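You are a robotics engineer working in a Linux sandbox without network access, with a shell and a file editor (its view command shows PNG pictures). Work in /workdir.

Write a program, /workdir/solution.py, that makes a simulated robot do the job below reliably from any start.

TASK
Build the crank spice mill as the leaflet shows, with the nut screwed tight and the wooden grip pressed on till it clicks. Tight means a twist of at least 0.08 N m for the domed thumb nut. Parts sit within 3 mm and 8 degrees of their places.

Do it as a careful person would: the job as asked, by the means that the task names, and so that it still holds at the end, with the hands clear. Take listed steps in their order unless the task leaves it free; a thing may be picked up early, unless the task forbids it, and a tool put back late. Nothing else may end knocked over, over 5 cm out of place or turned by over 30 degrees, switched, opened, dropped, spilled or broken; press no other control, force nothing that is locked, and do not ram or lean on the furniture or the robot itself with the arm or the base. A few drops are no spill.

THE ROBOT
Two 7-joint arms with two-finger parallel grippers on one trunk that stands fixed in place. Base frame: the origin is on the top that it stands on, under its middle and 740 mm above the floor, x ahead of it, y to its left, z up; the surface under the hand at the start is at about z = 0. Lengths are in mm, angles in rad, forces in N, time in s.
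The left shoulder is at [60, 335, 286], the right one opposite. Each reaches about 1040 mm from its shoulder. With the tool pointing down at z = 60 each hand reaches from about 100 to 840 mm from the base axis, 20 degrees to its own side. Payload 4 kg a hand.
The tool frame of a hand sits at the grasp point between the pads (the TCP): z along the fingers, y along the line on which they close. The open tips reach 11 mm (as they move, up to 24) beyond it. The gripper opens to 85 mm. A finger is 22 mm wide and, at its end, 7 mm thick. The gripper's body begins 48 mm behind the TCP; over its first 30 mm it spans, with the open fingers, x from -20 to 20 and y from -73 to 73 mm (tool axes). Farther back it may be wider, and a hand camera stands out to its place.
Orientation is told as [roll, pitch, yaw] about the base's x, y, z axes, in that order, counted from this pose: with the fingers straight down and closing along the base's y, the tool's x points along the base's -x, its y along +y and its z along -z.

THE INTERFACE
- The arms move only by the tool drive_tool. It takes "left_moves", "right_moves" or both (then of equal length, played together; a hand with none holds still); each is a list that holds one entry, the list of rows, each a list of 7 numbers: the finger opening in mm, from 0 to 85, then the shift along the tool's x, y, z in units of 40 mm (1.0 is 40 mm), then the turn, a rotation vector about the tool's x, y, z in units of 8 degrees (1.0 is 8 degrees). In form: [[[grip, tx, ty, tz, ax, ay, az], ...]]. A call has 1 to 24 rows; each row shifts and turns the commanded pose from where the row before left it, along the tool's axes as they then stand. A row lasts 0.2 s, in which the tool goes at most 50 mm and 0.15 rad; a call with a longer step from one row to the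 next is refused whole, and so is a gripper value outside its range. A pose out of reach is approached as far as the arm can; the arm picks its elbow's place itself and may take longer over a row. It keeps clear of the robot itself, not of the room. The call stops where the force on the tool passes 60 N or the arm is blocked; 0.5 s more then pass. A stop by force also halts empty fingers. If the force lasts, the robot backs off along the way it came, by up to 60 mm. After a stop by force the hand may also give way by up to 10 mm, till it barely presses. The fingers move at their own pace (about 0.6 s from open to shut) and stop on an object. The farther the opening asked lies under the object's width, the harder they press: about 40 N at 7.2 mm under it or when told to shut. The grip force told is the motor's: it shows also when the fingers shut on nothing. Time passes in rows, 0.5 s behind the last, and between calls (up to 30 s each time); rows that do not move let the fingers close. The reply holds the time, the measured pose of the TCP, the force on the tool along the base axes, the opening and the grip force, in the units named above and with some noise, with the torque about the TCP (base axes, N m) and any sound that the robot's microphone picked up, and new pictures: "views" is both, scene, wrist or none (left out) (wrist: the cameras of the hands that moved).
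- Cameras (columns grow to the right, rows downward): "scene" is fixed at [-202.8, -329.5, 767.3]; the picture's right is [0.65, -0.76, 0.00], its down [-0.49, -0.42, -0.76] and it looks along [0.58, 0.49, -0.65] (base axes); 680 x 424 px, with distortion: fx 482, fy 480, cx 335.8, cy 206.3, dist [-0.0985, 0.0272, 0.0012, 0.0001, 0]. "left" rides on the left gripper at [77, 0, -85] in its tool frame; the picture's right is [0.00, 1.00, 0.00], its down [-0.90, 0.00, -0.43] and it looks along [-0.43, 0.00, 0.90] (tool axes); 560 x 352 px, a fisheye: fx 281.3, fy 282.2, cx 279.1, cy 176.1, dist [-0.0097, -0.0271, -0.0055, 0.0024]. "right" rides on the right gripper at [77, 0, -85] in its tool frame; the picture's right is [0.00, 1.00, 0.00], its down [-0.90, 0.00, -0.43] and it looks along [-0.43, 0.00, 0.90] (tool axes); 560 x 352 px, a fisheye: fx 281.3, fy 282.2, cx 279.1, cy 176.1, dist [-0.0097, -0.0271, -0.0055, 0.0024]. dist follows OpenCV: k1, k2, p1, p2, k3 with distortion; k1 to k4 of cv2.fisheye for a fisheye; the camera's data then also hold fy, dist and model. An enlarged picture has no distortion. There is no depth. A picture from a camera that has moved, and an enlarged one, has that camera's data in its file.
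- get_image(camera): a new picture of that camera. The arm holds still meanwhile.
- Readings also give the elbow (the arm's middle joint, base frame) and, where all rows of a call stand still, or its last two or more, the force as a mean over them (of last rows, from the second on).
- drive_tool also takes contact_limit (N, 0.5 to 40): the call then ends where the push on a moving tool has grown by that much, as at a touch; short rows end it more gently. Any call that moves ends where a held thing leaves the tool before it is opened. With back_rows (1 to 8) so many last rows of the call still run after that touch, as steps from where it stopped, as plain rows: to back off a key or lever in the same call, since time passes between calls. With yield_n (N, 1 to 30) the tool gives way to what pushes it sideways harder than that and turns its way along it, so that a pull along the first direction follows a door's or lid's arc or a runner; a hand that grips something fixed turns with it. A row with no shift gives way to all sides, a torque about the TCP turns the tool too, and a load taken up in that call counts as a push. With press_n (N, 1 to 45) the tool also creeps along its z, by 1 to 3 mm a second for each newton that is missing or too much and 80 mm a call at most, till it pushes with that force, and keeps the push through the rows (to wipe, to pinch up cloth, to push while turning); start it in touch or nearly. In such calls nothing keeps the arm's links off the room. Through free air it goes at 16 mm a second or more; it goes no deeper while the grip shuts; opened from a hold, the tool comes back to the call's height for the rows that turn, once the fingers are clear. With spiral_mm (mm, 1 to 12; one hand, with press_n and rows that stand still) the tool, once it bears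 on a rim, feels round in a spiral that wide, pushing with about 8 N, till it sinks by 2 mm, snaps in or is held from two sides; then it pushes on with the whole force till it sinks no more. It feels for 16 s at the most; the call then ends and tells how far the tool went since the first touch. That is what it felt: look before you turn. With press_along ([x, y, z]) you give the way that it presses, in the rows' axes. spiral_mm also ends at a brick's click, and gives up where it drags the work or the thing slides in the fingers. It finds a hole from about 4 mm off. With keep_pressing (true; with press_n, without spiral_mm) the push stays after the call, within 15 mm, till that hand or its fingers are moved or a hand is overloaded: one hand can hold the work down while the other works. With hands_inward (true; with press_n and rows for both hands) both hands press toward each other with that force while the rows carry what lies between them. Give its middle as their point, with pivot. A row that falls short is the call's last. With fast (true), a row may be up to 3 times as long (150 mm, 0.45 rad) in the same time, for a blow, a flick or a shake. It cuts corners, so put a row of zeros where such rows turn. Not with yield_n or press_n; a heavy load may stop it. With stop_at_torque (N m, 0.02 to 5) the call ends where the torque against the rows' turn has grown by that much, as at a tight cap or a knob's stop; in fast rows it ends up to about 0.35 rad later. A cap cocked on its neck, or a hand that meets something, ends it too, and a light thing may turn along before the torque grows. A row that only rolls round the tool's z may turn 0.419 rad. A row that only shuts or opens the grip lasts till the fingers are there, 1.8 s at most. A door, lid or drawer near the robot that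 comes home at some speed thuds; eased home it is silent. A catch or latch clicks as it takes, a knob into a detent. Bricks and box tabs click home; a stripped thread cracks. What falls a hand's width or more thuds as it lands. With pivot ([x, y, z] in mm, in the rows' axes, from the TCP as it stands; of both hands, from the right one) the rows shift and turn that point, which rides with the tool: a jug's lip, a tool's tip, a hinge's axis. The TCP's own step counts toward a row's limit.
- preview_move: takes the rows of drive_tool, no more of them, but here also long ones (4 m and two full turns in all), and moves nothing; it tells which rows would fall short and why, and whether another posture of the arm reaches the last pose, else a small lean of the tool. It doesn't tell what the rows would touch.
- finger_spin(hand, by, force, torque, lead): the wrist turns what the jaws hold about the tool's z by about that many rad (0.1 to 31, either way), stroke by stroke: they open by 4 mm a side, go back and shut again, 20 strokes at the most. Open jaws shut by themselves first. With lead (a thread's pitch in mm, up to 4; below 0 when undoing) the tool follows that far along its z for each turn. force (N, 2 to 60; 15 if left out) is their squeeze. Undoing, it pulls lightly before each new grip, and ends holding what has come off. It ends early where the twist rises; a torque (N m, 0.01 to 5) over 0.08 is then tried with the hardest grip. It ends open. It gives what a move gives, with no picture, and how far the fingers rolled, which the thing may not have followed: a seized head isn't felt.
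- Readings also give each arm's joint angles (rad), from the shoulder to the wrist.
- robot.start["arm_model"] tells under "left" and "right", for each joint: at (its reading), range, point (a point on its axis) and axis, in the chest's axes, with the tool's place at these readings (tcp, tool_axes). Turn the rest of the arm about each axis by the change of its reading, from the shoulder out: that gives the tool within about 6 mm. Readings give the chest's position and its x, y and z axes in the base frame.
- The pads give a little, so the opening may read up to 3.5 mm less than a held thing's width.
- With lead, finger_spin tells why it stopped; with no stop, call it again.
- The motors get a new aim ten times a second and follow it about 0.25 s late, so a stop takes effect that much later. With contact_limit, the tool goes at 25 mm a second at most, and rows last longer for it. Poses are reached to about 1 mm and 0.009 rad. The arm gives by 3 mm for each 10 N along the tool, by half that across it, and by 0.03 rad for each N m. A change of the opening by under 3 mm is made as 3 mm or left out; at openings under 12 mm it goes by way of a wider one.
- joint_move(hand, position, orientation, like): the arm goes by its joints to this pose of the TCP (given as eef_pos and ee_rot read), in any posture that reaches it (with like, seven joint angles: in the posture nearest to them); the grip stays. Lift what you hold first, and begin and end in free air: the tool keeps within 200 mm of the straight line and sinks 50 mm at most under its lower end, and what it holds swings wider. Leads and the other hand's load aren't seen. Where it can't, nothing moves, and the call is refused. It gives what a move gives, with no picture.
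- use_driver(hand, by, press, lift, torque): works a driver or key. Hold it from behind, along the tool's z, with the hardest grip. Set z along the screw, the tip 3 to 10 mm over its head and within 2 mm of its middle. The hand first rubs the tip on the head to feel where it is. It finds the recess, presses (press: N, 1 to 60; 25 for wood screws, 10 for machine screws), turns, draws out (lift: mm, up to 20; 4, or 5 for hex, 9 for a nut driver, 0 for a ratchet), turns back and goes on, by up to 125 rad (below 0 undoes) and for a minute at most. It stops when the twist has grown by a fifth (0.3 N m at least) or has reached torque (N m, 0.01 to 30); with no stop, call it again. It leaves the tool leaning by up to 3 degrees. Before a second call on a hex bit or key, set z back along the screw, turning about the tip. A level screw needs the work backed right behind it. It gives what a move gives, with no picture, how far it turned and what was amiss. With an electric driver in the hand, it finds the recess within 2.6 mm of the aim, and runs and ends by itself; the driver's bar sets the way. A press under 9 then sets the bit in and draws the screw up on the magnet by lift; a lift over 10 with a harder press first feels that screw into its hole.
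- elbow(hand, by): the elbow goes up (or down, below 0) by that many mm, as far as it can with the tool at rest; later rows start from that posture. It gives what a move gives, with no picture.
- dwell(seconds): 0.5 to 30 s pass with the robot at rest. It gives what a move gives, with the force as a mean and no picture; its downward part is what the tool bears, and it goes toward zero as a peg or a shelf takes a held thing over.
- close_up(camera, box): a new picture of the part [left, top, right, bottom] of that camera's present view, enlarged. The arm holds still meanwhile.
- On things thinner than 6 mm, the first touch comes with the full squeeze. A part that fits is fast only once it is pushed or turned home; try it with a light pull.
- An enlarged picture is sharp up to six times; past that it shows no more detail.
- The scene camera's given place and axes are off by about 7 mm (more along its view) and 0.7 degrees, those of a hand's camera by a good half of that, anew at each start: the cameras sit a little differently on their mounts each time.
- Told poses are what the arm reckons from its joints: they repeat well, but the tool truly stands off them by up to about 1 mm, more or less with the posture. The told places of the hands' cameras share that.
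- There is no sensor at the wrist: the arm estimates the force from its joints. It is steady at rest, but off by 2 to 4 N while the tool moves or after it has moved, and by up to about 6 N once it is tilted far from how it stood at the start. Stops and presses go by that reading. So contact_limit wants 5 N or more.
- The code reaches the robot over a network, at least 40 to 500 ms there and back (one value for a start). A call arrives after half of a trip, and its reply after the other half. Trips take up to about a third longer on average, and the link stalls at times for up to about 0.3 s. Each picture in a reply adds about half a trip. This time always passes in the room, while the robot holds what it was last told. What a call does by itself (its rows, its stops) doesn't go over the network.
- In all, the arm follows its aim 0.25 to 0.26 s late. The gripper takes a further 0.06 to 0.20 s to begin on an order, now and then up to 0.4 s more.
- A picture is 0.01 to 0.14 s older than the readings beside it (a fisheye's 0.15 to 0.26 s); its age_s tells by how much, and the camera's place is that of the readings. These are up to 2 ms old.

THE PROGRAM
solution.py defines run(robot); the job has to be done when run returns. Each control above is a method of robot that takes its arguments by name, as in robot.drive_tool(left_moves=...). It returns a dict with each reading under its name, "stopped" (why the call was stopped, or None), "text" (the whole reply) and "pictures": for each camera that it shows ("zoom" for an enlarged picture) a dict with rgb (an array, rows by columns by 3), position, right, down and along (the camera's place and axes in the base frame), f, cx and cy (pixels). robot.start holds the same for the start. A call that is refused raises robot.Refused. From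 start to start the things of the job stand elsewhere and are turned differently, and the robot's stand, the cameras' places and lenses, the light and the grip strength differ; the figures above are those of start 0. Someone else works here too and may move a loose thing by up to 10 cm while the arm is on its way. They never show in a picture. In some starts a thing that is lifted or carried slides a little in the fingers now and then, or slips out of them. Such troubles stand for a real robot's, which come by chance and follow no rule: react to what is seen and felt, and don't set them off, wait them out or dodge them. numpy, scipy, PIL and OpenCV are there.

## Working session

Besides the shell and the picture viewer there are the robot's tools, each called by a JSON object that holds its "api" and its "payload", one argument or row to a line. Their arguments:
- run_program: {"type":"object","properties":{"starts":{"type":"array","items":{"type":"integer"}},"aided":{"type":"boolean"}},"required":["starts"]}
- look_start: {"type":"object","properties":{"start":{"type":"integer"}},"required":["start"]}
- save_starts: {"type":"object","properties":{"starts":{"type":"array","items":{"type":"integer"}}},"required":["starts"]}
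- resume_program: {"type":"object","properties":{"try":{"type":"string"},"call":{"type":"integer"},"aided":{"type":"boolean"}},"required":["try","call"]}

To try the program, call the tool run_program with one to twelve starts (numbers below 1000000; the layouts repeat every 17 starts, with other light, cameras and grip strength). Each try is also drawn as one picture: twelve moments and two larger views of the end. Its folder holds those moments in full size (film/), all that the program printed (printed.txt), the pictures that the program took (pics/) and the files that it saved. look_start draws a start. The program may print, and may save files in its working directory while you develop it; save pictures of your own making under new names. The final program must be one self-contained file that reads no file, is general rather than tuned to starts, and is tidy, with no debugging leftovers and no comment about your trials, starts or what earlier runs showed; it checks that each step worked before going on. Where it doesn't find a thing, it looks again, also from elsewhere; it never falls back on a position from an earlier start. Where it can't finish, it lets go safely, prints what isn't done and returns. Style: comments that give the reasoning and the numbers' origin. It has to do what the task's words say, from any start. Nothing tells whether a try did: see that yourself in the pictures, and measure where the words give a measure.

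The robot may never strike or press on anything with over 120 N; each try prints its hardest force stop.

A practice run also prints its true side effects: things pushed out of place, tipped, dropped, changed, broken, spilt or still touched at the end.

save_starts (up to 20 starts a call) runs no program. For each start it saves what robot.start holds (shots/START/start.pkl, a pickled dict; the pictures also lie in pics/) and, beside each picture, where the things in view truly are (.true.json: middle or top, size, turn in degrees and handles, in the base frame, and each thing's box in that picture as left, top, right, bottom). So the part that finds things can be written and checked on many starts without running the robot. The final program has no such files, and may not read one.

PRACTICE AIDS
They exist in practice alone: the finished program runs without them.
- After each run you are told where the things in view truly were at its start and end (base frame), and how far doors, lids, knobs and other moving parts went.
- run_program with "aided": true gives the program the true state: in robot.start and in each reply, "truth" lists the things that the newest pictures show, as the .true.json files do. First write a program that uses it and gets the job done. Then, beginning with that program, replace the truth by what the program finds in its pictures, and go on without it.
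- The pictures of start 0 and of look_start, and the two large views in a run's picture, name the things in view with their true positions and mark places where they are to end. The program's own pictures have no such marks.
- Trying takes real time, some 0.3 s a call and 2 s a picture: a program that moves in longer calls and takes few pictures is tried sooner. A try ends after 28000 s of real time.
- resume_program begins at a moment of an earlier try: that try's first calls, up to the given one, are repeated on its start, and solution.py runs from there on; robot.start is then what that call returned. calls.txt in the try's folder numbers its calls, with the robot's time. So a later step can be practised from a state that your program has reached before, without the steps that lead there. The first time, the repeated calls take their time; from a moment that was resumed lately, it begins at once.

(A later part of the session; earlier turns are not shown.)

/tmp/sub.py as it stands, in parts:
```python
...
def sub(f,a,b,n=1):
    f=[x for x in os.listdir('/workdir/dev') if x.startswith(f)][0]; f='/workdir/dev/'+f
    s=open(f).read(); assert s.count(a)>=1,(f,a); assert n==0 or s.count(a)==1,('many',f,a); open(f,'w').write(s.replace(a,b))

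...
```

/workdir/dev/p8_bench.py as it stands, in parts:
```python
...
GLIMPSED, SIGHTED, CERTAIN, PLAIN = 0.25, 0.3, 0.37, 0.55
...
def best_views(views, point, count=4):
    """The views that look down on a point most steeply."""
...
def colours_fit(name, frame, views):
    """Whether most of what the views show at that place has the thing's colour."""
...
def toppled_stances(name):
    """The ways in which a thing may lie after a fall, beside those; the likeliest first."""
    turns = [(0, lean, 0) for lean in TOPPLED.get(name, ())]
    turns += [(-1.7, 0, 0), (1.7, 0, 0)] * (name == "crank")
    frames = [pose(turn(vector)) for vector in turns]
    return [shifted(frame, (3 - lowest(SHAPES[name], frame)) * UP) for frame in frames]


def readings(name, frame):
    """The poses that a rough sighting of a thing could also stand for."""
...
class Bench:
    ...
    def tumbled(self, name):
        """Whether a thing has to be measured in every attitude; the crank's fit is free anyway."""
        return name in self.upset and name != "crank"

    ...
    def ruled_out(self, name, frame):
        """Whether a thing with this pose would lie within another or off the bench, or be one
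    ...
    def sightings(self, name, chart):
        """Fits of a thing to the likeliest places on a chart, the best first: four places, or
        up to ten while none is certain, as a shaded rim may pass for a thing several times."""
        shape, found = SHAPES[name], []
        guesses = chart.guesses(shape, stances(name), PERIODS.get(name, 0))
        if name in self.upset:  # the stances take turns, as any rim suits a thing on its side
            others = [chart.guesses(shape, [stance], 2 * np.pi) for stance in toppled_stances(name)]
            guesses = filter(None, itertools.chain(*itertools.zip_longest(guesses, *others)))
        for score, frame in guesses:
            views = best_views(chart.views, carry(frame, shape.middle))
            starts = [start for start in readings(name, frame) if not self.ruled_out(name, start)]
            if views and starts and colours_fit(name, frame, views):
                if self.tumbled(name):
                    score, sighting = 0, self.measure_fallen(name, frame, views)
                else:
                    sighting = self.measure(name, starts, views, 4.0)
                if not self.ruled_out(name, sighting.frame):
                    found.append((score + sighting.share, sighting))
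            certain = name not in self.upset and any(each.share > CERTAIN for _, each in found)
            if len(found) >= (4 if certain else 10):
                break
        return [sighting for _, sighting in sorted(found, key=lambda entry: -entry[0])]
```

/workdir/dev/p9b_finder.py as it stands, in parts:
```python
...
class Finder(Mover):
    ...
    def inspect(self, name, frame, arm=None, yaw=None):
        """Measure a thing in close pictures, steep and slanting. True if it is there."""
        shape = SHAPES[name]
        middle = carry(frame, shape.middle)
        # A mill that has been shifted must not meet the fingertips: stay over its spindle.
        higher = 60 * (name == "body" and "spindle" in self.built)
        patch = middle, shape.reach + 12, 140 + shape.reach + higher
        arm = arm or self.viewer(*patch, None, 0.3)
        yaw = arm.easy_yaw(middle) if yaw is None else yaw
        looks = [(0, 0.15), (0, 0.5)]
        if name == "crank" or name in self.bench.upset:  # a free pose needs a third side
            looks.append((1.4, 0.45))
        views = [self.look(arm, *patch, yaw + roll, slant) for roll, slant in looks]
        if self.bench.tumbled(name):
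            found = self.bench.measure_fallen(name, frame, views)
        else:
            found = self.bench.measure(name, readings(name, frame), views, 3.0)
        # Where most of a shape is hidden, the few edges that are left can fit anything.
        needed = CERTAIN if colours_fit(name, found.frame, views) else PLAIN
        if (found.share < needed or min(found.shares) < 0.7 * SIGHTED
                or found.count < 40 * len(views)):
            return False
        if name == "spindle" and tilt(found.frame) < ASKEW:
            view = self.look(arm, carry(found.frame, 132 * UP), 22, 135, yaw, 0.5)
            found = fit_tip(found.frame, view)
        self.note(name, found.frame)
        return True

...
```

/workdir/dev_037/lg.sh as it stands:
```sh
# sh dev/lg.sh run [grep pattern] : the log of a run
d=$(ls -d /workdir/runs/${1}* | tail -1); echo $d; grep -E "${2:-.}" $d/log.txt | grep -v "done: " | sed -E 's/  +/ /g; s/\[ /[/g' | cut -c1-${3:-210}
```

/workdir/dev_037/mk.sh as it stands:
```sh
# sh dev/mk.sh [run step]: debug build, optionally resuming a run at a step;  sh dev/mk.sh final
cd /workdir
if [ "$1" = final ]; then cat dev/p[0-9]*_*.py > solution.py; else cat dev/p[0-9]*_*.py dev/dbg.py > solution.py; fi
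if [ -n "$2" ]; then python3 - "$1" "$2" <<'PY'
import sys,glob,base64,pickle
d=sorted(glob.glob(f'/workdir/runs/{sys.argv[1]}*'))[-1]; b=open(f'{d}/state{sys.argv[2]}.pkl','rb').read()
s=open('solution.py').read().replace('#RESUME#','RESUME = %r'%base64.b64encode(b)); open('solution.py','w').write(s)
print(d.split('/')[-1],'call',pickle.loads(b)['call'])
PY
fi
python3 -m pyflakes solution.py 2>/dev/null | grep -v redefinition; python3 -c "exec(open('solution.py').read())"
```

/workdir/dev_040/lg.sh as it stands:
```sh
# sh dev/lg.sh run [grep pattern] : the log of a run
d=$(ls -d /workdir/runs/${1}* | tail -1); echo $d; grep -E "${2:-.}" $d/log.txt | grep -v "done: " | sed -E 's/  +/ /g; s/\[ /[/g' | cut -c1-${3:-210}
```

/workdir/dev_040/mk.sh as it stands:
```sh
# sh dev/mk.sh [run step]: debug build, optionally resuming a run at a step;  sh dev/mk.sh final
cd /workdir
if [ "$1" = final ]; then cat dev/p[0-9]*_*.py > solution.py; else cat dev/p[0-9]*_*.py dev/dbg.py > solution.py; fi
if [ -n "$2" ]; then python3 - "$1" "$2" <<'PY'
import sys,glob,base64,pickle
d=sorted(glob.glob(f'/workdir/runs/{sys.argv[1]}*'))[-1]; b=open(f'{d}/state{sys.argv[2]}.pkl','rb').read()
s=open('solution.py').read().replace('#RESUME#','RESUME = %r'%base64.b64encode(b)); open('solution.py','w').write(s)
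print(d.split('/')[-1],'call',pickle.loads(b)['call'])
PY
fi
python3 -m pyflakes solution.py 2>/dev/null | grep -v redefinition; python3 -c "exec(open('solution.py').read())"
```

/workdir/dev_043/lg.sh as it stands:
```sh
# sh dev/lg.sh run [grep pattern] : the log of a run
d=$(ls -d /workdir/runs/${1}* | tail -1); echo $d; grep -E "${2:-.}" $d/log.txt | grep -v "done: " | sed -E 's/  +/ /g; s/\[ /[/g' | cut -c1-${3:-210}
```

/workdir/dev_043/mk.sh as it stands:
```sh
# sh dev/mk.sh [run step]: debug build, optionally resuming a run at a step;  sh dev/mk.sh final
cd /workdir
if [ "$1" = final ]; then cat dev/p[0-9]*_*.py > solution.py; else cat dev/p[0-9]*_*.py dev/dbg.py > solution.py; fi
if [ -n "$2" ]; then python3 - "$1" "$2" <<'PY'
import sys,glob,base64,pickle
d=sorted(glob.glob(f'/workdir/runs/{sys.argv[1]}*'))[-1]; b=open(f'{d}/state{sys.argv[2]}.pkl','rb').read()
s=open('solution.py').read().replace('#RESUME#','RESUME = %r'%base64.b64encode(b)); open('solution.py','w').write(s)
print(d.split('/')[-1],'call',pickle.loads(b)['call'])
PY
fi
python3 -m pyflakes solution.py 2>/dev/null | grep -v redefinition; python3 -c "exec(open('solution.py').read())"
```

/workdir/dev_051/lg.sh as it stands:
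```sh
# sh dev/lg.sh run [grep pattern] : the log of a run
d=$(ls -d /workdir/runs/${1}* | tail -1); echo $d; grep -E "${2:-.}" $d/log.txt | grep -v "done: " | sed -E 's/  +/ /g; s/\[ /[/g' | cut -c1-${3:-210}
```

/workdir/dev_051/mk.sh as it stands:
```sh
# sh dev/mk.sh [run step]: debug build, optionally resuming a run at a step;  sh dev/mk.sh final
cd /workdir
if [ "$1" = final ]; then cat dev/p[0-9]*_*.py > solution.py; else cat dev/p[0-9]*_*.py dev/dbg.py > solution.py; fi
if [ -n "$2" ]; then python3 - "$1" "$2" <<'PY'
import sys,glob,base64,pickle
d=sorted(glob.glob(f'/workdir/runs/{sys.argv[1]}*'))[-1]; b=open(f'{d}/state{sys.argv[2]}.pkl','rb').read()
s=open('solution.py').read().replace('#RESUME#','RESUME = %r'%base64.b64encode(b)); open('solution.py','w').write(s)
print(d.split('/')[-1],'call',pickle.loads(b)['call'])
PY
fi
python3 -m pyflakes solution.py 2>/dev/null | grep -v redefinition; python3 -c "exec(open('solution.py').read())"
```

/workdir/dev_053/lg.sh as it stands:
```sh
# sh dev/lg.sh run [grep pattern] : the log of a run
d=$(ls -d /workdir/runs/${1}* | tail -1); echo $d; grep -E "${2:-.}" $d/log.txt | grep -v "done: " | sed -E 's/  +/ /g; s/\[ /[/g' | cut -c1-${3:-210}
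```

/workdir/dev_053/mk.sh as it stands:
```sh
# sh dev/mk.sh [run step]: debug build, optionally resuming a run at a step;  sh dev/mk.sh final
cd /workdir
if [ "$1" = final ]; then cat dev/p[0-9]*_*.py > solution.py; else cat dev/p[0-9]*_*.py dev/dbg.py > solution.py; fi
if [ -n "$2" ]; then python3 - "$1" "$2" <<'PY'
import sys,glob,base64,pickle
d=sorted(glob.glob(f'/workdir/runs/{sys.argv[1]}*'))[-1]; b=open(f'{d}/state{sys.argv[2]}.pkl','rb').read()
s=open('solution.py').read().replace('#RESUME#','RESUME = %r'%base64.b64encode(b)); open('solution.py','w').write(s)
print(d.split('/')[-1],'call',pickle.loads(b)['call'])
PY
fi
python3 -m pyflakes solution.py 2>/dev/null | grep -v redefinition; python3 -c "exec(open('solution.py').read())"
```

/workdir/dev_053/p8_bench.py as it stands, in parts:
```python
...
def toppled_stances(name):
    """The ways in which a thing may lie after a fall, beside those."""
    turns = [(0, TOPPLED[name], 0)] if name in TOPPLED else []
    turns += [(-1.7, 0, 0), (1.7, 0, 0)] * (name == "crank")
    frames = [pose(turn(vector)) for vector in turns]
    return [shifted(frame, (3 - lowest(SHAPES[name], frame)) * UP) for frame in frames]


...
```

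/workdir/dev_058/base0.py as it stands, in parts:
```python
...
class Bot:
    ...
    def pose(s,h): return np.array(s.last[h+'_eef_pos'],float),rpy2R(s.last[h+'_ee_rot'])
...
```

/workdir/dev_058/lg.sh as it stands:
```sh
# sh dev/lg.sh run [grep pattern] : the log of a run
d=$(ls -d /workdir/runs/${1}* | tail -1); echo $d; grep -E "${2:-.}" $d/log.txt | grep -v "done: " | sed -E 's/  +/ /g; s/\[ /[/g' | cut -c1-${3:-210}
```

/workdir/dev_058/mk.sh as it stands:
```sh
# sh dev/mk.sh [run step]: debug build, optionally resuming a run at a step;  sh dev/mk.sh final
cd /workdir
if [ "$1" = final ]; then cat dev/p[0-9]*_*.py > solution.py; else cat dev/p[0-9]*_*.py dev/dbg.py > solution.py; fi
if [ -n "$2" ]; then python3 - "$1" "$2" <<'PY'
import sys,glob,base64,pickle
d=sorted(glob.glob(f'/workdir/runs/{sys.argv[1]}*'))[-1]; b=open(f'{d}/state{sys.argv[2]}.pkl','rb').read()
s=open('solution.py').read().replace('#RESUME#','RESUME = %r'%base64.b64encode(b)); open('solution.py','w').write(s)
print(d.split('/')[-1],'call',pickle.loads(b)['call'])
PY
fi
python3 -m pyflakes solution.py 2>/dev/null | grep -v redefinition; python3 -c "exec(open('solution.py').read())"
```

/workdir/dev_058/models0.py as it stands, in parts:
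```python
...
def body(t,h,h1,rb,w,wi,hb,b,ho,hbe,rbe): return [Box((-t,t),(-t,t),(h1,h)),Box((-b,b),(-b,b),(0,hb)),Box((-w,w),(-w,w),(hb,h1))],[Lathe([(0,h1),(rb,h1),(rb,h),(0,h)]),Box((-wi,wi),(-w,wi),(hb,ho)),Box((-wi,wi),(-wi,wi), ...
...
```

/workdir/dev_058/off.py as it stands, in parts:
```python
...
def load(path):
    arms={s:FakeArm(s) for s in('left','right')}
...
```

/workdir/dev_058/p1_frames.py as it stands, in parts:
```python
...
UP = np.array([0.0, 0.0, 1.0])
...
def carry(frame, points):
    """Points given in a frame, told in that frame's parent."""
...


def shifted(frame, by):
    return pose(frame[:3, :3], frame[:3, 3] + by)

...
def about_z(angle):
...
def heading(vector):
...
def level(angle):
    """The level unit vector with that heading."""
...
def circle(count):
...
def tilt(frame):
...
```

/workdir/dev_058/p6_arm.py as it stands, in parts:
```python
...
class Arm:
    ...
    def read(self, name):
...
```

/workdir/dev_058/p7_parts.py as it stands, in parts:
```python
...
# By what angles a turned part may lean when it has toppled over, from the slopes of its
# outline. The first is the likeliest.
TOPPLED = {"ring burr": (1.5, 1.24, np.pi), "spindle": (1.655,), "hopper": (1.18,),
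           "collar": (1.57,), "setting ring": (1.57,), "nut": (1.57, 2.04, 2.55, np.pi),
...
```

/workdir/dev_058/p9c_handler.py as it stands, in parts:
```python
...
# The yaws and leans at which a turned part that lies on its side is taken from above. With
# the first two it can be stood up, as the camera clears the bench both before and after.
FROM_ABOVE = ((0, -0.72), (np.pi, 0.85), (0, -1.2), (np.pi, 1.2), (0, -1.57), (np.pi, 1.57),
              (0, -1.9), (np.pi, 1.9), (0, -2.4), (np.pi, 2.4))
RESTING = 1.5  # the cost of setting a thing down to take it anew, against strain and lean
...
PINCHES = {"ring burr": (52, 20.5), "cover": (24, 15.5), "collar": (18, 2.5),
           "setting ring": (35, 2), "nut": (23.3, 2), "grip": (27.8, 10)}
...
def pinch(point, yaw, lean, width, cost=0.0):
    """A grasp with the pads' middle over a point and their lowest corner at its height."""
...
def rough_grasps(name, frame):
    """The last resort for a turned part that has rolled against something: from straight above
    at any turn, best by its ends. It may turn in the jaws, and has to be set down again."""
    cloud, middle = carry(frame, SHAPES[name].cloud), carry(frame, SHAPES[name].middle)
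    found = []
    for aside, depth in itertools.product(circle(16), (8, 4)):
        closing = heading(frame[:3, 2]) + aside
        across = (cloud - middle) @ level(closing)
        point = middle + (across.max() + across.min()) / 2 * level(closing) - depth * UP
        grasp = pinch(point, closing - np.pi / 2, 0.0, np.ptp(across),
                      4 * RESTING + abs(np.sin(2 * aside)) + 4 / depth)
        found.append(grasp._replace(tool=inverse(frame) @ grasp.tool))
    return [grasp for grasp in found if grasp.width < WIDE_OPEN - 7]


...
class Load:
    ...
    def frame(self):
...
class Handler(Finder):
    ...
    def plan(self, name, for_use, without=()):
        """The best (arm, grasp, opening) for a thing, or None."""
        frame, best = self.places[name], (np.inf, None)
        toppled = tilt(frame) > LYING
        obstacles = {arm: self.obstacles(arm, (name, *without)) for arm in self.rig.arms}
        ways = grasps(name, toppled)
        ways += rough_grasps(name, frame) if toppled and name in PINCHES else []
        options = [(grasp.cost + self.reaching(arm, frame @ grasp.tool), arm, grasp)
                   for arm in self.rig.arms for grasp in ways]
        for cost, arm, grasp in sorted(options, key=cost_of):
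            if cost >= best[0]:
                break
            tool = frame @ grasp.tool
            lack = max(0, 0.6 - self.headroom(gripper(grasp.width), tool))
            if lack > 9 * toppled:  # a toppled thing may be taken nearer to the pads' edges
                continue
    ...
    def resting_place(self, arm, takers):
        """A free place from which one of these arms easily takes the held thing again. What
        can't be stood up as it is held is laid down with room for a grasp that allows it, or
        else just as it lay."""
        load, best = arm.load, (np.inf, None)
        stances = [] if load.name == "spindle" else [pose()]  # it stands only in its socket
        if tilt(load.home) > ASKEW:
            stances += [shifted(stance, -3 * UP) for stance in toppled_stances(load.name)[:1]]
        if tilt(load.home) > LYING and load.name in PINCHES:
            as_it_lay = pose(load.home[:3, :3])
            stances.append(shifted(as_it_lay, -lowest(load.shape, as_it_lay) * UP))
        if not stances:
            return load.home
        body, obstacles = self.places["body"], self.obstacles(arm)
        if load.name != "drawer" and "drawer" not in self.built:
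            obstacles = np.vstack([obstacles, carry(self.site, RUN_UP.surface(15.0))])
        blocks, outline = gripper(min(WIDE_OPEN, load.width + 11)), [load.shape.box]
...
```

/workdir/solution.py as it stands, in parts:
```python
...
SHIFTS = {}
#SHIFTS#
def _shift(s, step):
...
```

```bash
cd /workdir; cat > /tmp/e2.py <<'E'
exec(open('/tmp/sub.py').read())
sub('p8','''            views = best_views(chart.views, carry(frame, shape.middle))
            starts = [start for start in readings(name, frame) if not self.ruled_out(name, start)]
            if views and starts and colours_fit(name, frame, views):
''','''            middle = carry(frame, shape.middle)
            views = best_views(chart.views, middle)
            starts = [start for start in readings(name, frame) if not self.ruled_out(name, start)]
            again = self.tumbled(name) and any(
                np.linalg.norm(carry(each.frame, shape.middle) - middle) < 10
                for _, each in found if each.share > CERTAIN)
            if views and starts and not again and colours_fit(name, frame, views):
''')
sub('p7','''# outline. The first is the likeliest.
TOPPLED = {"ring burr": (1.5, 1.24, np.pi), "spindle": (1.655,), "hopper": (1.18,),''','''# outline; the spindle may also lean on the body. The first is how it is laid down.
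TOPPLED = {"ring burr": (1.5, 1.24, np.pi), "spindle": (1.655, 0.7), "hopper": (1.18,),''')
sub('p8','''    """The ways in which a thing may lie after a fall, beside those; the likeliest first."""''','''    """The ways in which a thing may lie after a fall, beside those."""''')
sub('p9c','''# the first two it can be stood up, as the camera clears the bench both before and after.
''','''# the first two it can be stood up, as the camera clears the bench both before and after; with
# the last two, one that lies upside down can be laid on its side.
''')
sub('p9c','(0, -2.4), (np.pi, 2.4))','(0, -2.22), (np.pi, 2.42))')
sub('p9c','''        ways += rough_grasps(name, frame) if toppled and name in PINCHES else []
''','''        if toppled and name in PINCHES:  # one that is upside down may be taken from any side
            ways = [way._replace(tool=pose(about_z(spin)) @ way.tool) for way in ways
                    for spin in circle(12 if tilt(frame) > 3 else 1)] + rough_grasps(name, frame)
''')
sub('p9c','''            stances += [shifted(stance, -3 * UP) for stance in toppled_stances(load.name)[:1]]
''','''            spin = heading(load.hold[2, :3]) * (load.name in PINCHES)  # the hand's side goes up
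            stances += [shifted(stance @ pose(about_z(-spin)), -3 * UP)
                        for stance in toppled_stances(load.name)[:1]]
''')
E
python3 /tmp/e2.py; sh dev/lg.sh 059_start140 . 190 | sed -n '/DROPPED nut/,$p' | head -30; tail -2 runs/059_start140/calls.txt runs/059_start144/calls.txt runs/059_start142/calls.txt runs/059_start138/calls.txt | cut -c1-150; cat dev/p9a*.py
```

```text
[664 v175 1470s] DROPPED nut [399.7 -181.2 110.6][0. 0. 5.] TRUE d[137.3 -8.8 -109.6] yaw -87 tilt 117
[664 v175 1470s] trouble: dropped on purpose
[664 v175 1470s] at go < cross < travel < put_on < screw_nut_on < attempt [('left', '[296.7 560.2 245.1][-179.8 0. 44. ]', 23.0), ('right', '[400.1 -181.5 136.1][180. 0. -85.]', 0.0)]
[664 v175 1470s] load nut [399.7 -181.2 110.6][0. 0. 5.] TRUE d[137.3 -8.8 -109.6] yaw -87 tilt 117
[666 v175 1476s] SHORT right [0.2 -0.1 0.6 2.2 0.1 1. -0.3] model [-0.4 -0.1 0. 2.2 -0. 1. -0.2] goal [380.1 -410.1 245. ][180. 0. -14.1] [-0.2 0.1 0. 1.9 0. 1.1 -0. ] time: 1476.0 | right j
[668 v175 1480s] trouble: the right hand fell 104 mm and 0.39 rad short (no reason given)
[668 v175 1480s] at arrived < go < go < cross < park < travel < face < look < inspect < locate < sight_mill < sight_crank < screw_nut_on < attempt [('left', '[296.7 560.2 245.1][-179.8 0. 44
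[675 v177 1495s] inspect left body True [0.5 0.48] [399.4 76.7 0. ][0. 0. -90.4] TRUE d[0.6 -0.7 -0. ] yaw -90 tilt 0
[682 v179 1517s] crank [0.58 0.59] [399.4 76.8 180.7][1.4 8.2 93.5] TRUE d[-0.2 0.5 -0.1] yaw 94 tilt 9 TRUE d[137.3 -8.8 -3.6] yaw -87 tilt 117 TRUE d[0.9 -0.8 0.5] yaw 6 tilt 0
[690 v182 1536s] inspect right nut False [0.01 0.01 0.01] [391.5 -183.1 20.2][172.6 62.9 170.9] TRUE d[136.5 -6.8 -4.6] yaw -87 tilt 117
[690 v182 1536s] the nut is not where it was
[690 v182 1536s] seek nut
[690 v182 1536s] round nut [399.72 -181.15 0. ] TRUE [537.0, -190.0, 11.0]
[700 v187 1567s] inspect right nut True [0.68 0.61 0.68] [546.1 -191.9 15.1][-124.6 41. 52.9] TRUE d[-0.3 -0.1 0.2] yaw -87 tilt 117
[700 v187 1567s] trouble: no hand can get at the nut
[700 v187 1567s] at blocker < pick < fetch < put_on < screw_nut_on < attempt [('left', '[297.6 560.4 244.9][-179.8 0. 44.1]', 85.0), ('right', '[532.2 -195.7 78.5][-179.9 0. 96.3]', 85.3)]
[707 v189 1592s] inspect left body True [0.51 0.47] [399.6 76.9 0. ][0. 0. -90.3] TRUE d[0.4 -0.9 -0. ] yaw -90 tilt 0
[714 v191 1613s] crank [0.58 0.56] [399.6 76.8 180.8][1.4 8. 93.5] TRUE d[-0.5 0.5 -0.3] yaw 94 tilt 9 TRUE d[-0.6 -0.2 -1. ] yaw -87 tilt 117 TRUE d[0.9 -0.8 0.5] yaw 6 tilt 0
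[721 v194 1630s] inspect right nut True [0.68 0.61 0.67] [546.1 -192. 14.7][-135.9 -53.3 117. ] TRUE d[-0.3 0. 0.6] yaw -87 tilt 117
[721 v194 1630s] trouble: no hand can get at the nut
[721 v194 1630s] at blocker < pick < fetch < put_on < screw_nut_on < attempt [('left', '[297. 559.9 244.9][-179.7 0. 44.3]', 85.0), ('right', '[533.4 -193.7 81.1][179.8 0.1 96.6]', 85.3)]
[729 v196 1656s] inspect left body True [0.45 0.47] [399.6 76.7 0. ][0. 0. -90.3] TRUE d[0.4 -0.7 -0. ] yaw -90 tilt 0
[737 v198 1679s] crank [0.58 0.58] [399.4 76.9 180.7][1.3 8.1 93.5] TRUE d[-0.3 0.4 -0.2] yaw 94 tilt 9 TRUE d[-0.3 -0.2 -1. ] yaw -87 tilt 117 TRUE d[0.9 -0.8 0.5] yaw 6 tilt 0
[745 v201 1698s] inspect right nut True [0.67 0.61 0.67] [546.1 -191.9 14.8][-169.1 64.1 -0.5] TRUE d[-0.2 -0.1 0.5] yaw -87 tilt 117
[745 v201 1698s] trouble: no hand can get at the nut
[745 v201 1698s] at blocker < pick < fetch < put_on < screw_nut_on < attempt [('left', '[297. 560.1 244.7][179.9 -0.1 43.9]', 85.0), ('right', '[533.8 -194.5 81.4][179.8 0.1 96.5]', 85.3)]
[753 v203 1724s] inspect left body True [0.55 0.45] [399.8 76.9 0. ][0. 0. -90.4] TRUE d[0.2 -0.9 0. ] yaw -90 tilt 0
[760 v205 1745s] crank [0.59 0.59] [399.4 76.8 180.8][1.5 8.1 93.5] TRUE d[-0.3 0.5 -0.2] yaw 94 tilt 9 TRUE d[-0.3 -0.3 -1. ] yaw -87 tilt 117 TRUE d[0.9 -0.8 0.5] yaw 6 tilt 0
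[768 v208 1763s] inspect right nut True [0.68 0.61 0.68] [546. -192. 14.8][171.8 64.3 -21.8] TRUE d[-0.1 0. 0.5] yaw -87 tilt 117
[768 v208 1763s] trouble: no hand can get at the nut

# ======================================================================================
# Getting about
# ======================================================================================

WRIST_CEILING = 580.0  # a shelf hangs over the bench from 640 mm up
CARRY_HEIGHT = 62.0  # over every low part, also one that has been moved unseen
PARK_HEIGHT = 245.0  # over the finished mill, which is 211 mm high
SWING_SAG = 60.0  # in a move by the joints the tool may sink 50 mm
FORK_CLEAR = 150.0  # so far from the mill's axis, a level hand's tips are clear of the crank
STRAIN_LIMIT = 0.8
COLUMN = Lathe([(0, 0), (52, 0), (52, 190), (72, 210), (72, 360), (0, 360)]).surface(8.0)
MAST = rod(58, 0, 330).surface(8.0)


def cost_of(option):
    return option[0]


class Mover:
    """Moves the hands about the bench, clear of what is known to stand there."""

    def __init__(self, robot):
        self.rig = Rig(robot)
        self.bench = Bench()
        self.places, self.built = self.bench.places, self.bench.built
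        self.middle = 0.0  # the y of the middle of the work
        self.parks = {}

    def pillars(self):
        """Points on the robot's own mast and shoulders."""
        return [MAST, *(COLUMN + arm.shoulder * [1, 1, 0] for arm in self.rig.arms)]

    def obstacles(self, arm, without=(), at_once=False):
        """Points on all that this hand could run into. Unless the other hand has to stay
        where it is, plans count on its being parked by then."""
        other = self.rig.other(arm)
        there = other.pose if other.needed or at_once else self.berth(other)
        clouds = self.pillars() + [carry(there, block.surface(10.0)) for block in self.hand(other)]
        clouds += [carry(frame, SHAPES[name].cloud) for name, frame in self.places.items()
                   if name not in without]
        return np.vstack(clouds)

    def clearance(self, blocks, tool, obstacles):
        """How near these blocks in the tool's frame come to an obstacle, up to 30 mm. There are
        walls 195 mm behind the leaflet's foot, and 600 to 700 mm to the right of the work."""
        corners = np.vstack([block.corners for block in blocks])
        local = carry(inverse(tool), obstacles)
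        near = local[np.all((local > corners.min(0) - 30) & (local < corners.max(0) + 30), axis=1)]
        x, y, _ = carry(tool, corners).T
        return min(self.places["leaflet"][0, 3] + 180 - x.max(), y.min() - (self.middle - 590),
                   *(block.distance(near).min(initial=30.0) for block in blocks))

    def headroom(self, blocks, tool):
        """How high the lowest corner of these blocks is over the bench or a tray's floor."""
        corners = carry(tool, np.vstack([block.corners for block in blocks]))
        return min(corner[2] - self.bench.floor(corner)
                   for corner in corners[np.argsort(corners[:, 2])[:8]])

    def hand(self, arm):
        """The gripper and what it holds, as blocks."""
        blocks = gripper(arm.width if arm.load else max(arm.opening, arm.width))
        return blocks + [arm.load.bounds()] if arm.load else blocks

    def travel(self, arm, goal, opening=None):
        """Up, across and down to the goal, once the other hand is out of the way."""
        other = self.rig.other(arm)
        if not other.needed:
            self.park(other)
        self.cross(arm, goal, opening)

    def berth(self, arm):
        """Where a hand waits. With a load, which may slip out, it stays well over the bench."""
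        park = self.parks[arm]
        beyond = park[1, 3] - np.clip(park[1, 3], self.middle - 420, self.middle + 420)
        return shifted(park, [0, -beyond, 0]) if arm.load else park

    def park(self, arm):
        if gap(arm.aim, self.berth(arm))[0] > 5:
            self.cross(arm, self.berth(arm))

    def cross(self, arm, goal, opening=None):
        """Empty jaws go to the new opening on the way across, when they are clear."""
        opening = arm.opening if arm.load or opening is None else opening
        blocks = self.hand(arm) + (gripper(opening) if opening != arm.opening else [])
        way = self.find_way(arm, goal, blocks)
        if opening != arm.opening and way[0][2, 3] > arm.aim[2, 3] + 1:
            arm.go(way[0])
        arm.opening = opening
        for part in np.array_split(way, len(way) // 14 + 1):
            arm.go(*part, rest=1)
            # An aim that was taken from a reading 0.009 rad off strays 5 mm across the bench.
            arm.aim = blend(arm.aim, arm.pose, 0.5)
            arm.raise_elbow()

    def find_way(self, arm, goal, blocks):
        """The poses that lead to the goal, if need be by way of a place with room to unwind."""
        roll = arm.read("joint angles")[6] * arm.mirror[6]
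        obstacles = self.obstacles(arm, at_once=True)
        best = self.leg(arm, [arm.aim, goal], roll, blocks, obstacles)
        for aside, height in itertools.product((0, -0.5, 0.5), (PARK_HEIGHT, 150)):
            hub = arm.hanging(heading(goal[:3, 3] - arm.shoulder) + aside, 380, height)
            if best[0] > 1.5 and self.clearance(blocks, hub, obstacles) > 15:
                costs, (first, second) = zip(self.leg(arm, [arm.aim, hub], roll, blocks, obstacles),
                                             self.leg(arm, [hub, goal], 0.0, blocks, obstacles))
                best = min(best, (max(costs) + 0.3, first + second), key=cost_of)
        if best[0] == np.inf:
            raise Trouble(f"the {arm.side} hand has no free way")
        return best[1]

    def leg(self, arm, ends, roll, blocks, obstacles):
        """The cost and the poses of a way straight up, across as low as is free, and down."""
        goal, best = ends[1], (np.inf, [])
        at_start = self.clearance(blocks, ends[0], obstacles)
        if np.hypot(*(goal - ends[0])[:2, 3]) > 60:
            ends = [shifted(end, max(0, CARRY_HEIGHT - self.headroom(blocks, end)) * UP)
                    for end in ends]
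        low, high = sorted(end[2, 3] for end in ends)
        top = max(high, WRIST_CEILING - HAND)
        # Past a strain of 1.2 the arm falls short or turns over.
        limit = max(1.2, *(arm.strain(end) + 0.1 for end in ends))
        for height in [*np.arange(low, top, 20), top]:
            above = [shifted(end, max(0, height - end[2, 3]) * UP) for end in ends]
            routes = [(arm.route_strain(route, roll) + 0.004 * len(route), [above[0], *route])
                      for route in arm.routes(*above)]
            for cost, route in sorted(routes, key=cost_of):
                cost += (height - low) / 400
                if cost < best[0] and max(map(arm.strain, route)) < limit:
                    cost += self.crowding(blocks, route, obstacles, at_start)
                    best = min(best, (cost, [*route, goal]), key=cost_of)
            if best[0] < 0.45 + (height - low) / 400:
                break
        return best

    def crowding(self, blocks, route, obstacles, at_start):
        """The cost of passing near to things on a route. As a last resort, a hand that has no
        room at the start may leave in a way that brings it no nearer."""
        tools = [blend(a, b, share) for a, b in zip(route, route[1:]) for share in (0, 0.5)]
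        rooms = np.array([self.clearance(blocks, tool, obstacles) for tool in tools + route[-1:]])
        leaving = np.logical_and.accumulate((at_start - 1 < rooms) & (rooms <= 1))
        if leaving[-1] or np.any(rooms[~leaving] <= 1):
            return np.inf
        return max(0, 15 - rooms.min()) / 15 + 3 * leaving[0]

    def draw_in(self, arm):
        """Bring a hand in from under the shelf, so that it is free to rise in a swing."""
        low = shifted(arm.aim, (PARK_HEIGHT - arm.aim[2, 3]) * UP)
        near = arm.hanging(heading(low[:3, 3] - arm.shoulder), 310, PARK_HEIGHT)
        arm.drive(low, pose(low[:3, :3], near[:3, 3]), rest=1)

    def vantage(self, arm, point, radius, height, yaw, slant):
        """The reachable pose with a free view of a point that is nearest to the wished one,
        after its cost."""
        blocks, obstacles = gripper(WIDE_OPEN), self.obstacles(arm)
        changes = itertools.product(wrap(circle(16)), (0, -0.15, 0.15, -0.3, 0.3, 0.5),
                                    (0, -0.3, 0.3, -0.55, 0.55), (0, 0.25, -0.2, 0.5))
        for cost, (aside, flatter, lean, farther) in sorted(
                ((np.abs(change) @ [0.5, 1.5, 0.7, 1.2], change) for change in changes),
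                key=cost_of):
            tool = arm.looking_at(point, height * (1 + farther), yaw + aside, slant + flatter, lean)
            # The picture spans -0.18 to 1.06 rad from the fingers' line; the palm hides its end.
            if not (0 <= slant + flatter + lean <= 0.8 and arm.strain(tool) < 0.6
                    and tool[2, 3] - HAND * tool[2, 2] <= WRIST_CEILING):
                continue
            sight = carry(tool, arm.mount[:3, 3]) - point
            along = np.clip((obstacles - point) @ unit(sight), radius + 10, np.linalg.norm(sight))
            if (np.linalg.norm(obstacles - point - np.outer(along, unit(sight)), axis=1).min() > 8
                    and self.headroom(blocks, tool) > 25
                    and self.clearance(blocks, tool, obstacles) > 15):
                return 2 * cost + arm.effort(tool), tool
        return np.inf, None

    def viewer(self, point, radius, height, yaw, slant):
        """The empty arm that gets such a view most easily; the yaw may be left to it."""
        def cost(arm):
            wish = arm.easy_yaw(point) if yaw is None else yaw
            return self.vantage(arm, point, radius, height, wish, slant)[0]
        return min((arm for arm in self.rig.arms if not arm.load), key=cost)

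    def face(self, arm, point, *view):
        """Bring a hand's camera to such a view."""
        tool = self.vantage(arm, point, *view)[1]
        if tool is None:
            raise Trouble(f"the {arm.side} hand can't get a view of {np.round(point)}")
        self.travel(arm, tool, WIDE_OPEN)

    def look(self, arm, point, radius, *view):
        """An enlarged picture of what lies within the radius round a point. With None for the
        arm, the better one is taken."""
        arm = arm or self.viewer(point, radius, *view)
        self.face(arm, point, radius, *view)
        return arm.zoom(ball(point, radius))

    def recover(self):
        """After trouble: note what was dropped, and draw both hands back from the work."""
        for arm in self.rig.arms:
            arm.needed = False
            if arm.load and arm.load.lost():
                self.places[arm.load.name] = self.bench.landing(arm.load.name, arm.load.frame)
                self.bench.upset.add(arm.load.name)
                arm.load = None
            if not arm.load and arm.aim[2, 2] > -0.3:  # a level hand leaves the crank backward
                within = FORK_CLEAR - np.hypot(*(arm.aim - self.places["body"])[:2, 3])
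                if within > 5:
                    arm.jaws(66)
                    arm.drive(arm.aim @ pose(None, -min(within, 60) * UP), step=10)
            else:
                higher = [shifted(arm.aim, rise * UP) for rise in (80, 60, 40, 20)]
                for tool in higher:
                    if tool[2, 3] < PARK_HEIGHT + 20 and arm.strain(tool) < STRAIN_LIMIT:
                        arm.drive(tool, step=15)
                        break
        self.untangle()

    def untangle(self):
        """Bring an arm that has turned over back into the posture that the plans count on."""
        for arm in self.parks:
            if arm.turned_over():
                self.draw_in(arm)
                arm.drive(shifted(arm.aim, SWING_SAG * UP), rest=1)
                arm.swing(shifted(self.parks[arm], SWING_SAG * UP))
tail: option used in invalid context -- 2
```

```bash
cd /workdir; cat > /tmp/e3.py <<'E'
exec(open('/tmp/sub.py').read())
sub('p9c','''    for aside, depth in itertools.product(circle(16), (8, 4)):
        closing = heading(frame[:3, 2]) + aside
        across = (cloud - middle) @ level(closing)
        point = middle + (across.max() + across.min()) / 2 * level(closing) - depth * UP
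        grasp = pinch(point, closing - np.pi / 2, 0.0, np.ptp(across),
                      4 * RESTING + abs(np.sin(2 * aside)) + 4 / depth)
''','''    for aside, depth, edgewise in itertools.product(circle(16), (8, 4), (0, -5, 5)):
        closing = heading(frame[:3, 2]) + aside
        across = (cloud - middle) @ level(closing)
        point = middle + about_z(closing) @ [(across.max() + across.min()) / 2, edgewise, -depth]
        grasp = pinch(point, closing - np.pi / 2, 0.0, np.ptp(across),
                      4 * RESTING + abs(np.sin(2 * aside)) + 4 / depth + abs(edgewise) / 5)
''')
E
python3 /tmp/e3.py; cat dev/kin.py; for s in 138 140 142 144; do tail -n 1 runs/059_start$s/calls.txt | cut -c1-100; done
```

```text
"""kinematic dry run: python3 dev/kin.py layout... ; vision is replaced by the truth"""
exec(open('/workdir/dev/off.py').read())
from layouts import truths
import re, traceback, warnings; warnings.simplefilter("ignore")
W={}
class Refused(Exception): pass
class Fake:
    Refused=Refused
    def __init__(s,st):
        s.start=st; s.r={k:v for k,v in st.items() if k!='pictures'}; s.r['text']=''; s.t=0; s.n=0; s.worst=(0,''); s.stop={'left':0,'right':0}; s.notes=[]
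    def put(s,side,F,first=False):
        a=getattr(s.b.rig,side); q,stretch=a.posture(F)
        old=np.array(s.r[side+'_joint angles'])*a.mirror
        if not first: q[6]=old[6]+wrap(q[6]-old[6])
        s.r[side+'_eef_pos']=F[:3,3].tolist(); s.r[side+'_ee_rot']=Rotation.from_matrix(F[:3,:3]@FINGERS_DOWN).as_euler('xyz').tolist(); s.r[side+'_joint angles']=(q*a.mirror).tolist()
        if s.swung>=2:
            st=max(a.strain(F),(abs(q[6])-2.1)/.7)
            if st>s.worst[0]: s.worst=(round(float(st),2),side,W.get('step'),F[:3,3].round().tolist(),q.round(1).tolist(),round(stretch))
    swung=0
    def reply(s,**k): s.n+=1; return dict(s.r,stopped=None,time=s.t,pictures={})|k
    def drive_tool(s,**k):
        for side in('left','right'):
            if side+'_moves' in k:
                F=pose(Rotation.from_euler('xyz',s.r[side+'_ee_rot']).as_matrix()@FINGERS_DOWN,s.r[side+'_eef_pos'])
                for row in k[side+'_moves'][0]:
                    F=F@pose(turn(np.array(row[4:])*ROW_RAD),np.array(row[1:4])*ROW_MM); s.put(side,F); s.t+=.2
                    s.r[side+'_grip_width']=max(row[0],s.stop[side]) if row[0]<s.r[side+'_grip_width']+.01 else row[0]
                    if row[0]>s.stop[side]+3: pass
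        s.t+=.9
        return s.reply(text='heard: snap')
    def joint_move(s,hand,position,orientation,like):
        s.put(hand,pose(Rotation.from_euler('xyz',orientation).as_matrix()@FINGERS_DOWN,position),True); s.swung+=1; return s.reply()
    def elbow(s,**k): return s.reply()
    def finger_spin(s,hand,**k): s.r[hand+'_grip_width']=31; return s.reply(stopped='torque',**{'fingers rolled':3})
class V:
    def __init__(s,arm): s.arm=arm; s.tool=arm.pose; s.camera=arm.pose@arm.mount
Arm.snap=lambda s:V(s); Arm.zoom=lambda s,p:V(s)
def fit(shape,frame,views,*a,**k): return Fit(frame,[.7]*max(3,len(views)),[100]*max(3,len(views)))
colours_fit=lambda *a:True
class Chart:
    def __init__(s,*a): pass
Bench.sightings=lambda s,n,c:[Fit(W['T'][n],[.7],[1])]
Finder.first_sight=lambda s:W['T']['body']
_sm=Finder.shows_mouth
def shows_mouth(s,frame):
    middle=carry(frame,[0,-50,30]); s.look(None,middle,60,190,heading(frame[:3,1]),0.7)
    return abs(wrap(heading(frame[:3,0])-heading((s.body if s.site is not None else W['T']['body'])[:3,0])))<.5
Finder.shows_mouth=shows_mouth
_g=Handler.grasp
def grasp(s,name,arm,g,o):
    s.rig.robot.stop[arm.side]=g.width; _g(s,name,arm,g,o); s.rig.robot.stop[arm.side]=g.width
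    tool=arm.pose; W['picks'].append(f"{name[:4]}:{arm.side[0]}"+(f"{np.arccos(-tool[2,2].clip(-1,1)):.1f}" if tool[2,2]>-.94 else ''))
Handler.grasp=grasp
_r=Handler.release
def release(s,arm): s.rig.robot.stop[arm.side]=0; _r(s,arm)
Handler.release=release
def lower(s,arm,by,step=2.5):
    z=arm.load.frame[2,3]; n=arm.load.name; near=np.hypot(*(arm.load.frame-s.body)[:2,3])<(90 if n=='grip' else 10)
    floor=SEATS[n] if n in SEATS and near else 12 if n=='drawer' and by<2 else s.bench.floor(arm.load.frame[:3,3])
    arm.drive(shifted(arm.aim,-min(by,z-floor)*UP)); return True
Handler.lower=lower
_sd=Builder.sight_drawer
def sight_drawer(s):
    F=s.places['drawer']; _sd(s); s.places['drawer']=s.body@DRAWER_HOME if W.get('pushed') else F
    return 0 if W.get('pushed') else 43
Builder.sight_drawer=sight_drawer
_pd=Builder.push_drawer; _ld=Builder.level_drawer
def level_drawer(s,*a):
    s.rig.robot.stop={'left':KNOB_WIDTH,'right':KNOB_WIDTH}; _ld(s,*a); s.rig.robot.stop={'left':0,'right':0}
def push_drawer(s,out): _pd(s,out); W['pushed']=1
Builder.push_drawer=push_drawer; Builder.level_drawer=level_drawer
_j=Arm.jaws
def jaws(s,o):
    pl=o==0 and sys._getframe(1).f_code.co_name=='press_grip_on'
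    if pl: s.rig.robot.stop[s.side]=39
    elif o==66: s.rig.robot.stop[s.side]=0
    _j(s,o)
Arm.jaws=jaws
_at=Builder.attempt
def attempt(s,step): W['step']=getattr(step,'__name__',None) or str(step.args[0])[:12]; return _at(s,step)
Builder.attempt=attempt
_print=print
def print(*a):
    if not a[0].startswith('done'): W['msg'].append(f"{W['step']}: {a[0][:70]} @"+'<'.join(f.name for f in traceback.extract_tb(sys.exc_info()[2])[::-1][:4]))
def world(s):
    T=truths(s); P={}
    for n,k in NAMES.items():
        if k not in T: continue
        t=T[k]; F=true_frame(n,t)
        if n=='leaflet': F=pose(about_z(-np.pi/2),[t['centre'][0]-68,t['centre'][1],0])
        elif n in TRAYS or n=='body': F[2,3]=0
        elif n!='crank': F[2,3]=max(0,F[2,3])
        P[n]=F
    for d in sorted(glob.glob('/workdir/runs/02[7-9]_start*')):
        if int(d.split('start')[-1])%17==s:
            for l in open(d+'/log.txt'):
                if re.search(r'\]    crank \[',l):
                    br=re.findall(r'\[([^\]]*)\]',l); nums=lambda s: np.array([float(x) for x in re.findall(r'-?\d+\.?\d*', s)])
                    F=pose(Rotation.from_euler('xyz',np.radians(nums(br[2]))).as_matrix(), nums(br[1]))
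                    if 'crank' not in P or np.linalg.norm(carry(F,SHAPES['crank'].middle)-T['crank arm']['centre'])<8: P['crank']=F
    return P
def dry(s,change=None):
    W.clear(); W.update(T=world(s),msg=[],picks=[]); r=Fake(pickle.load(open(f'/workdir/shots/{s}/start.pkl','rb'))); b=r.b=Builder(r); t0=time.time()
    if change: change(W['T'],b)
    undone=b.build(); b.finish(not undone)
    _print(s,'OK' if not undone else 'UNDONE '+undone[0],f'{time.time()-t0:.0f}s calls {r.n} t {r.t:.0f}','worst',r.worst,'\n    ',' '.join(W['picks']),*['\n     ! '+m for m in dict.fromkeys(W['msg'])],flush=True)
if __name__=='__main__':
    for s in sys.argv[1:]: dry(int(s))
534 1228.1 s close_up
770 1778.9 s drive_tool
367 959.4 s get_image
909 2333.2 s drive_tool
```

```bash
cd /workdir; sh dev/mk.sh 059_start140 10; sed -i "s/#SHIFTS#/SHIFTS = {'later': 1, 'end': 11, 'upset': {'nut': (537,-190,4)}}/" solution.py
```

```text
059_start140 call 640
```

{"api": "resume_program", "payload": {
  "try": "059_start140",
  "call": 701,
  "aided": true
}}

```text
start 140: the program ran to its end; ended at 2230 s after 194 calls; force stops 0; side effects: none; picture: runs/060_start140/film.png
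truly, at the start (base frame, mm): mill body middle [319.0, 71.0, 43.0], turned 83.0 degrees; grounds drawer middle [258.0, 306.0, 24.0], turned -96.0 degrees; ring burr middle [225.0, 426.0, 19.0], turned 105.0 degrees; burr spindle middle [437.0, 286.0, 78.0], turned -96.0 degrees; brass hopper middle [378.0, 393.0, 29.0], turned -96.0 degrees; hopper cover middle [289.0, -94.0, 17.0], turned 61.0 degrees; spacer collar middle [401.0, -80.0, 10.0], turned -90.0 degrees; setting ring middle [401.0, -135.0, 9.0], turned -90.0 degrees; crank arm middle [473.0, -144.0, 16.0], turned 0.0 degrees; domed thumb nut middle [401.0, -193.0, 14.0], turned -90.0 degrees; crank grip middle [141.0, -203.0, 17.0], turned 6.0 degrees; burr tray middle [343.0, 347.0, 8.0], turned -96.0 degrees; crank tray middle [376.0, -135.0, 7.0], turned -90.0 degrees; leaflet middle [636.0, 90.0, 133.0], turned -90.0 degrees
truly, at the end (base frame, mm): mill body middle [400.0, 76.0, 43.0], turned -90.0 degrees; grounds drawer middle [380.0, 77.0, 32.0], turned -90.0 degrees; burr spindle middle [400.0, 78.0, 125.0], turned 177.0 degrees; brass hopper middle [399.0, 77.0, 111.0], turned -140.0 degrees; hopper cover middle [400.0, 78.0, 143.0], turned 166.0 degrees; spacer collar middle [400.0, 78.0, 162.0], turned 17.0 degrees; setting ring middle [400.0, 78.0, 173.0], turned -14.0 degrees; crank arm middle [399.0, 118.0, 188.0], turned 91.0 degrees; domed thumb nut middle [399.0, 79.0, 198.0], turned -125.0 degrees; crank grip middle [141.0, -203.0, 17.0], turned 6.0 degrees; burr tray middle [342.0, 347.0, 8.0], turned -96.0 degrees; leaflet middle [636.0, 90.0, 133.0], turned -90.0 degrees; crank tray middle [376.0, -135.0, 7.0], turned -90.0 degrees
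gave up seeking
```

```bash
cd /workdir; sh dev/lg.sh 060_start140 . 170 | grep -v 'inspect.*body\|crank \[' | head -40
```

```text
/workdir/runs/060_start140
[642 v0 1577s] STEP 10 real 1383s
[654 v5 1605s] inspect right nut True [0.68 0.64 0.62] [545.8 -191.8 14.4][-163.3 -62.9 151. ] TRUE d[0. 0.1 0.9] yaw -87 tilt 117
[654 v5 1605s] grasp nut right cost 7.5 [542.2 -190.9 27.5][180. 0. -11.5] open 29.847539869883256 strain 0.0
[667 v7 1633s] held nut w 23.8 [0.8] [545.1 -191.7 15.7][-179.6 60.8 -11.3] J [0.4 0.8 0.2 1.7 -0.2 0.7 -0.3] TRUE d[0.5 -0. 0.2] yaw -84 tilt 118
[671 v8 1661s] check nut 0.74 TRUE d[0.1 -0.1 1. ] yaw -84 tilt 118
[673 v8 1666s] lower False [248.4 74.7 16.4][-179.4 60.9 -11.1] F [-3. 1. -2.2]
[673 v8 1666s] release nut [248.4 74.7 16.4][-179.4 60.9 -11.1] J [1.3 0.7 0.2 1.9 -0.2 0.6 -1.1]
[686 v11 1703s] inspect right nut True [0.61 0.64 0.66] [249.5 75.4 14.5][-177.7 64.2 -8.4] TRUE d[-0.7 -0.1 0.9] yaw -84 tilt 117
[686 v11 1703s] grasp nut right cost 3.07 [231.7 78.5 26.5][-180. 29.2 168.9] open 38.3 strain 0.0
[697 v13 1734s] held nut w 23.8 [0.68] [250.2 75.4 15.9][179.8 59.7 -11. ] J [1.3 0.8 -0.2 1.9 1. 0.8 0.6] TRUE d[-1.7 -0. 0.1] yaw -84 tilt 118
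[702 v14 1771s] check nut 0.66 TRUE d[0.6 0.3 1.3] yaw 59 tilt 87
[704 v14 1776s] lower True [141.2 -38.3 11.6][-86.7 89.8 -116.9] F [-0.8 0. -2. ]
[704 v14 1776s] release nut [141.2 -38.3 11.6][-86.7 89.8 -116.9] J [1.4 0.6 0.2 2.3 -0.3 0.3 -1.5]
[712 v17 1791s] inspect right nut True [0.53 0.49 0.69] [139.3 -42.4 12.6][-97.6 26.1 -126.3] TRUE d[0.4 -0.2 0.6] yaw 60 tilt 90
[712 v17 1791s] grasp nut right cost 0.85 [161.7 -56.9 24.5][180. 48.1 -33. ] open 38.3 strain 0.0
[724 v19 1817s] held nut w 23.0 [0.52] [138.4 -42.1 12.1][179.3 83.3 147.1] J [0.3 0.9 -0.3 2.2 -0.9 0.7 -0.2] TRUE d[1.2 -0.6 1. ] yaw 58 tilt 90
[727 v20 1829s] check nut 0.57 TRUE d[-0.8 0.2 1.9] yaw 46 tilt 7
[729 v20 1834s] lower False [150.2 107.2 -0.3][0.1 -0.1 -29.9] F [-0.7 1.9 3.1]
[729 v20 1834s] release nut [150.2 107.2 -0.3][0.1 -0.1 -29.9] J [1.8 1.1 -0. 1.4 0.6 1.4 -2.7]
[741 v23 1865s] inspect right nut True [0.5 0.57 0.57] [149.9 107.3 -0.5][1.2 -0.2 25.1] TRUE d[0.1 0.9 0.5] yaw 46 tilt 0
[741 v23 1865s] grasp nut right cost 0.0 [149.9 107.3 25.5][-180. 0. -165.] open 38.3 strain 0.0
[748 v25 1882s] held nut w 24.1 [0.58] [149.5 107.5 -0. ][-0.2 1.5 0.2] J [1.2 0.7 -0.2 1.8 0.3 0.6 1.8] TRUE d[0.7 -0.5 -0.3] yaw 46 tilt 0
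[753 v26 1896s] check nut 0.64 TRUE d[-1.3 -0.1 -0. ] yaw -119 tilt 0
[754 v27 1896s] entry [0.68] [399.9 76.6 51. ][0. 0. -81.8] TRUE d[0.1 0.4 0.7] yaw -177 tilt 0
[761 v27 1909s] lower True [400.1 76.5 192.3][0. 0. -165.1] F [-1.7 -0.9 -1. ]
[766 v27 1929s] spin 2.007 2 [399.7 76.6 217.6][-179.8 0. -84.6] 36.0 [1.2 0.6 0.6 1.3 -0.3 1.3 -2.1]
[769 v27 1944s] spin 2.007 2 [399.8 76.5 216.9][179.9 0. -7.1] 35.6 [0.9 0.6 0.1 1.3 -0.1 1.2 -0.9]
[772 v27 1958s] spin 2.007 2 [399.4 76.2 217.2][180. -0.1 -6.9] 36.0 [0.9 0.6 0.1 1.3 -0. 1.2 -1. ]
[777 v27 1975s] spin 2.007 2 [399.3 76.2 216.8][180. 0.3 -6.9] 36.0 [0.9 0.6 0.1 1.3 -0. 1.2 -1. ]
[780 v27 1989s] spin 2.007 2 [399.9 75.9 216.2][-179.9 -0.3 -7.4] 36.0 [0.9 0.6 0. 1.3 -0. 1.2 -1. ]
[783 v27 2003s] spin 2.007 2 [398.1 76.5 216.8][180. -0.1 -6.9] 35.6 [0.9 0.6 0. 1.3 -0. 1.2 -1. ]
[788 v27 2020s] spin 2.007 2 [399.8 76.1 215.9][-179.9 -0.3 -6.7] 35.6 [0.9 0.6 0. 1.3 -0. 1.2 -1. ]
[790 v27 2033s] spin 2.007 2 [399.6 76. 215.7][-179.9 0.3 -6.5] 36.0 [0.9 0.6 0. 1.3 -0. 1.2 -1. ]
[792 v27 2046s] spin 2.007 2 [399.1 75.5 215.7][-179.9 -0.3 -7.1] 36.0 [0.9 0.6 0. 1.3 -0. 1.2 -1. ]
[796 v27 2061s] spin 2.007 2 [399.5 76.2 215.2][179.9 -0.2 -6.8] 36.0 [0.9 0.6 0. 1.3 -0. 1.2 -1. ]
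[798 v27 2074s] spin 2.007 2 [398.8 76.6 215.1][180. 0.1 -6.8] 35.6 [0.9 0.6 0. 1.3 -0. 1.2 -1. ]
[800 v27 2086s] spin 2.007 2 [399.4 76.1 214.4][-179.8 -0.2 -6.8] 35.6 [0.9 0.6 0. 1.3 -0. 1.2 -1. ]
[803 v27 2101s] spin 2.007 2 [399.8 76.4 214.2][179.9 0.3 -6.9] 36.0 [0.9 0.6 0. 1.3 -0. 1.2 -1. ]
[808 v27 2117s] spin 2.007 2 [399.6 77.3 213.9][179.9 -0.2 -6.9] 36.0 [0.9 0.6 0. 1.3 -0. 1.2 -1. ]
```

```bash
cd /workdir; sh dev/mk.sh 059_start144 3; sed -i "s/#SHIFTS#/SHIFTS = {'later': 1, 'end': 4, 'upset': {'ring burr': (262,194,0)}}/" solution.py; sed -n '255,259p' runs/059_start144/calls.txt | cut -c1-80
```

```text
059_start144 call 234
255 532.8 s close_up
256 535.0 s drive_tool
257 535.2 s close_up
258 540.7 s drive_tool
259 540.9 s close_up
```

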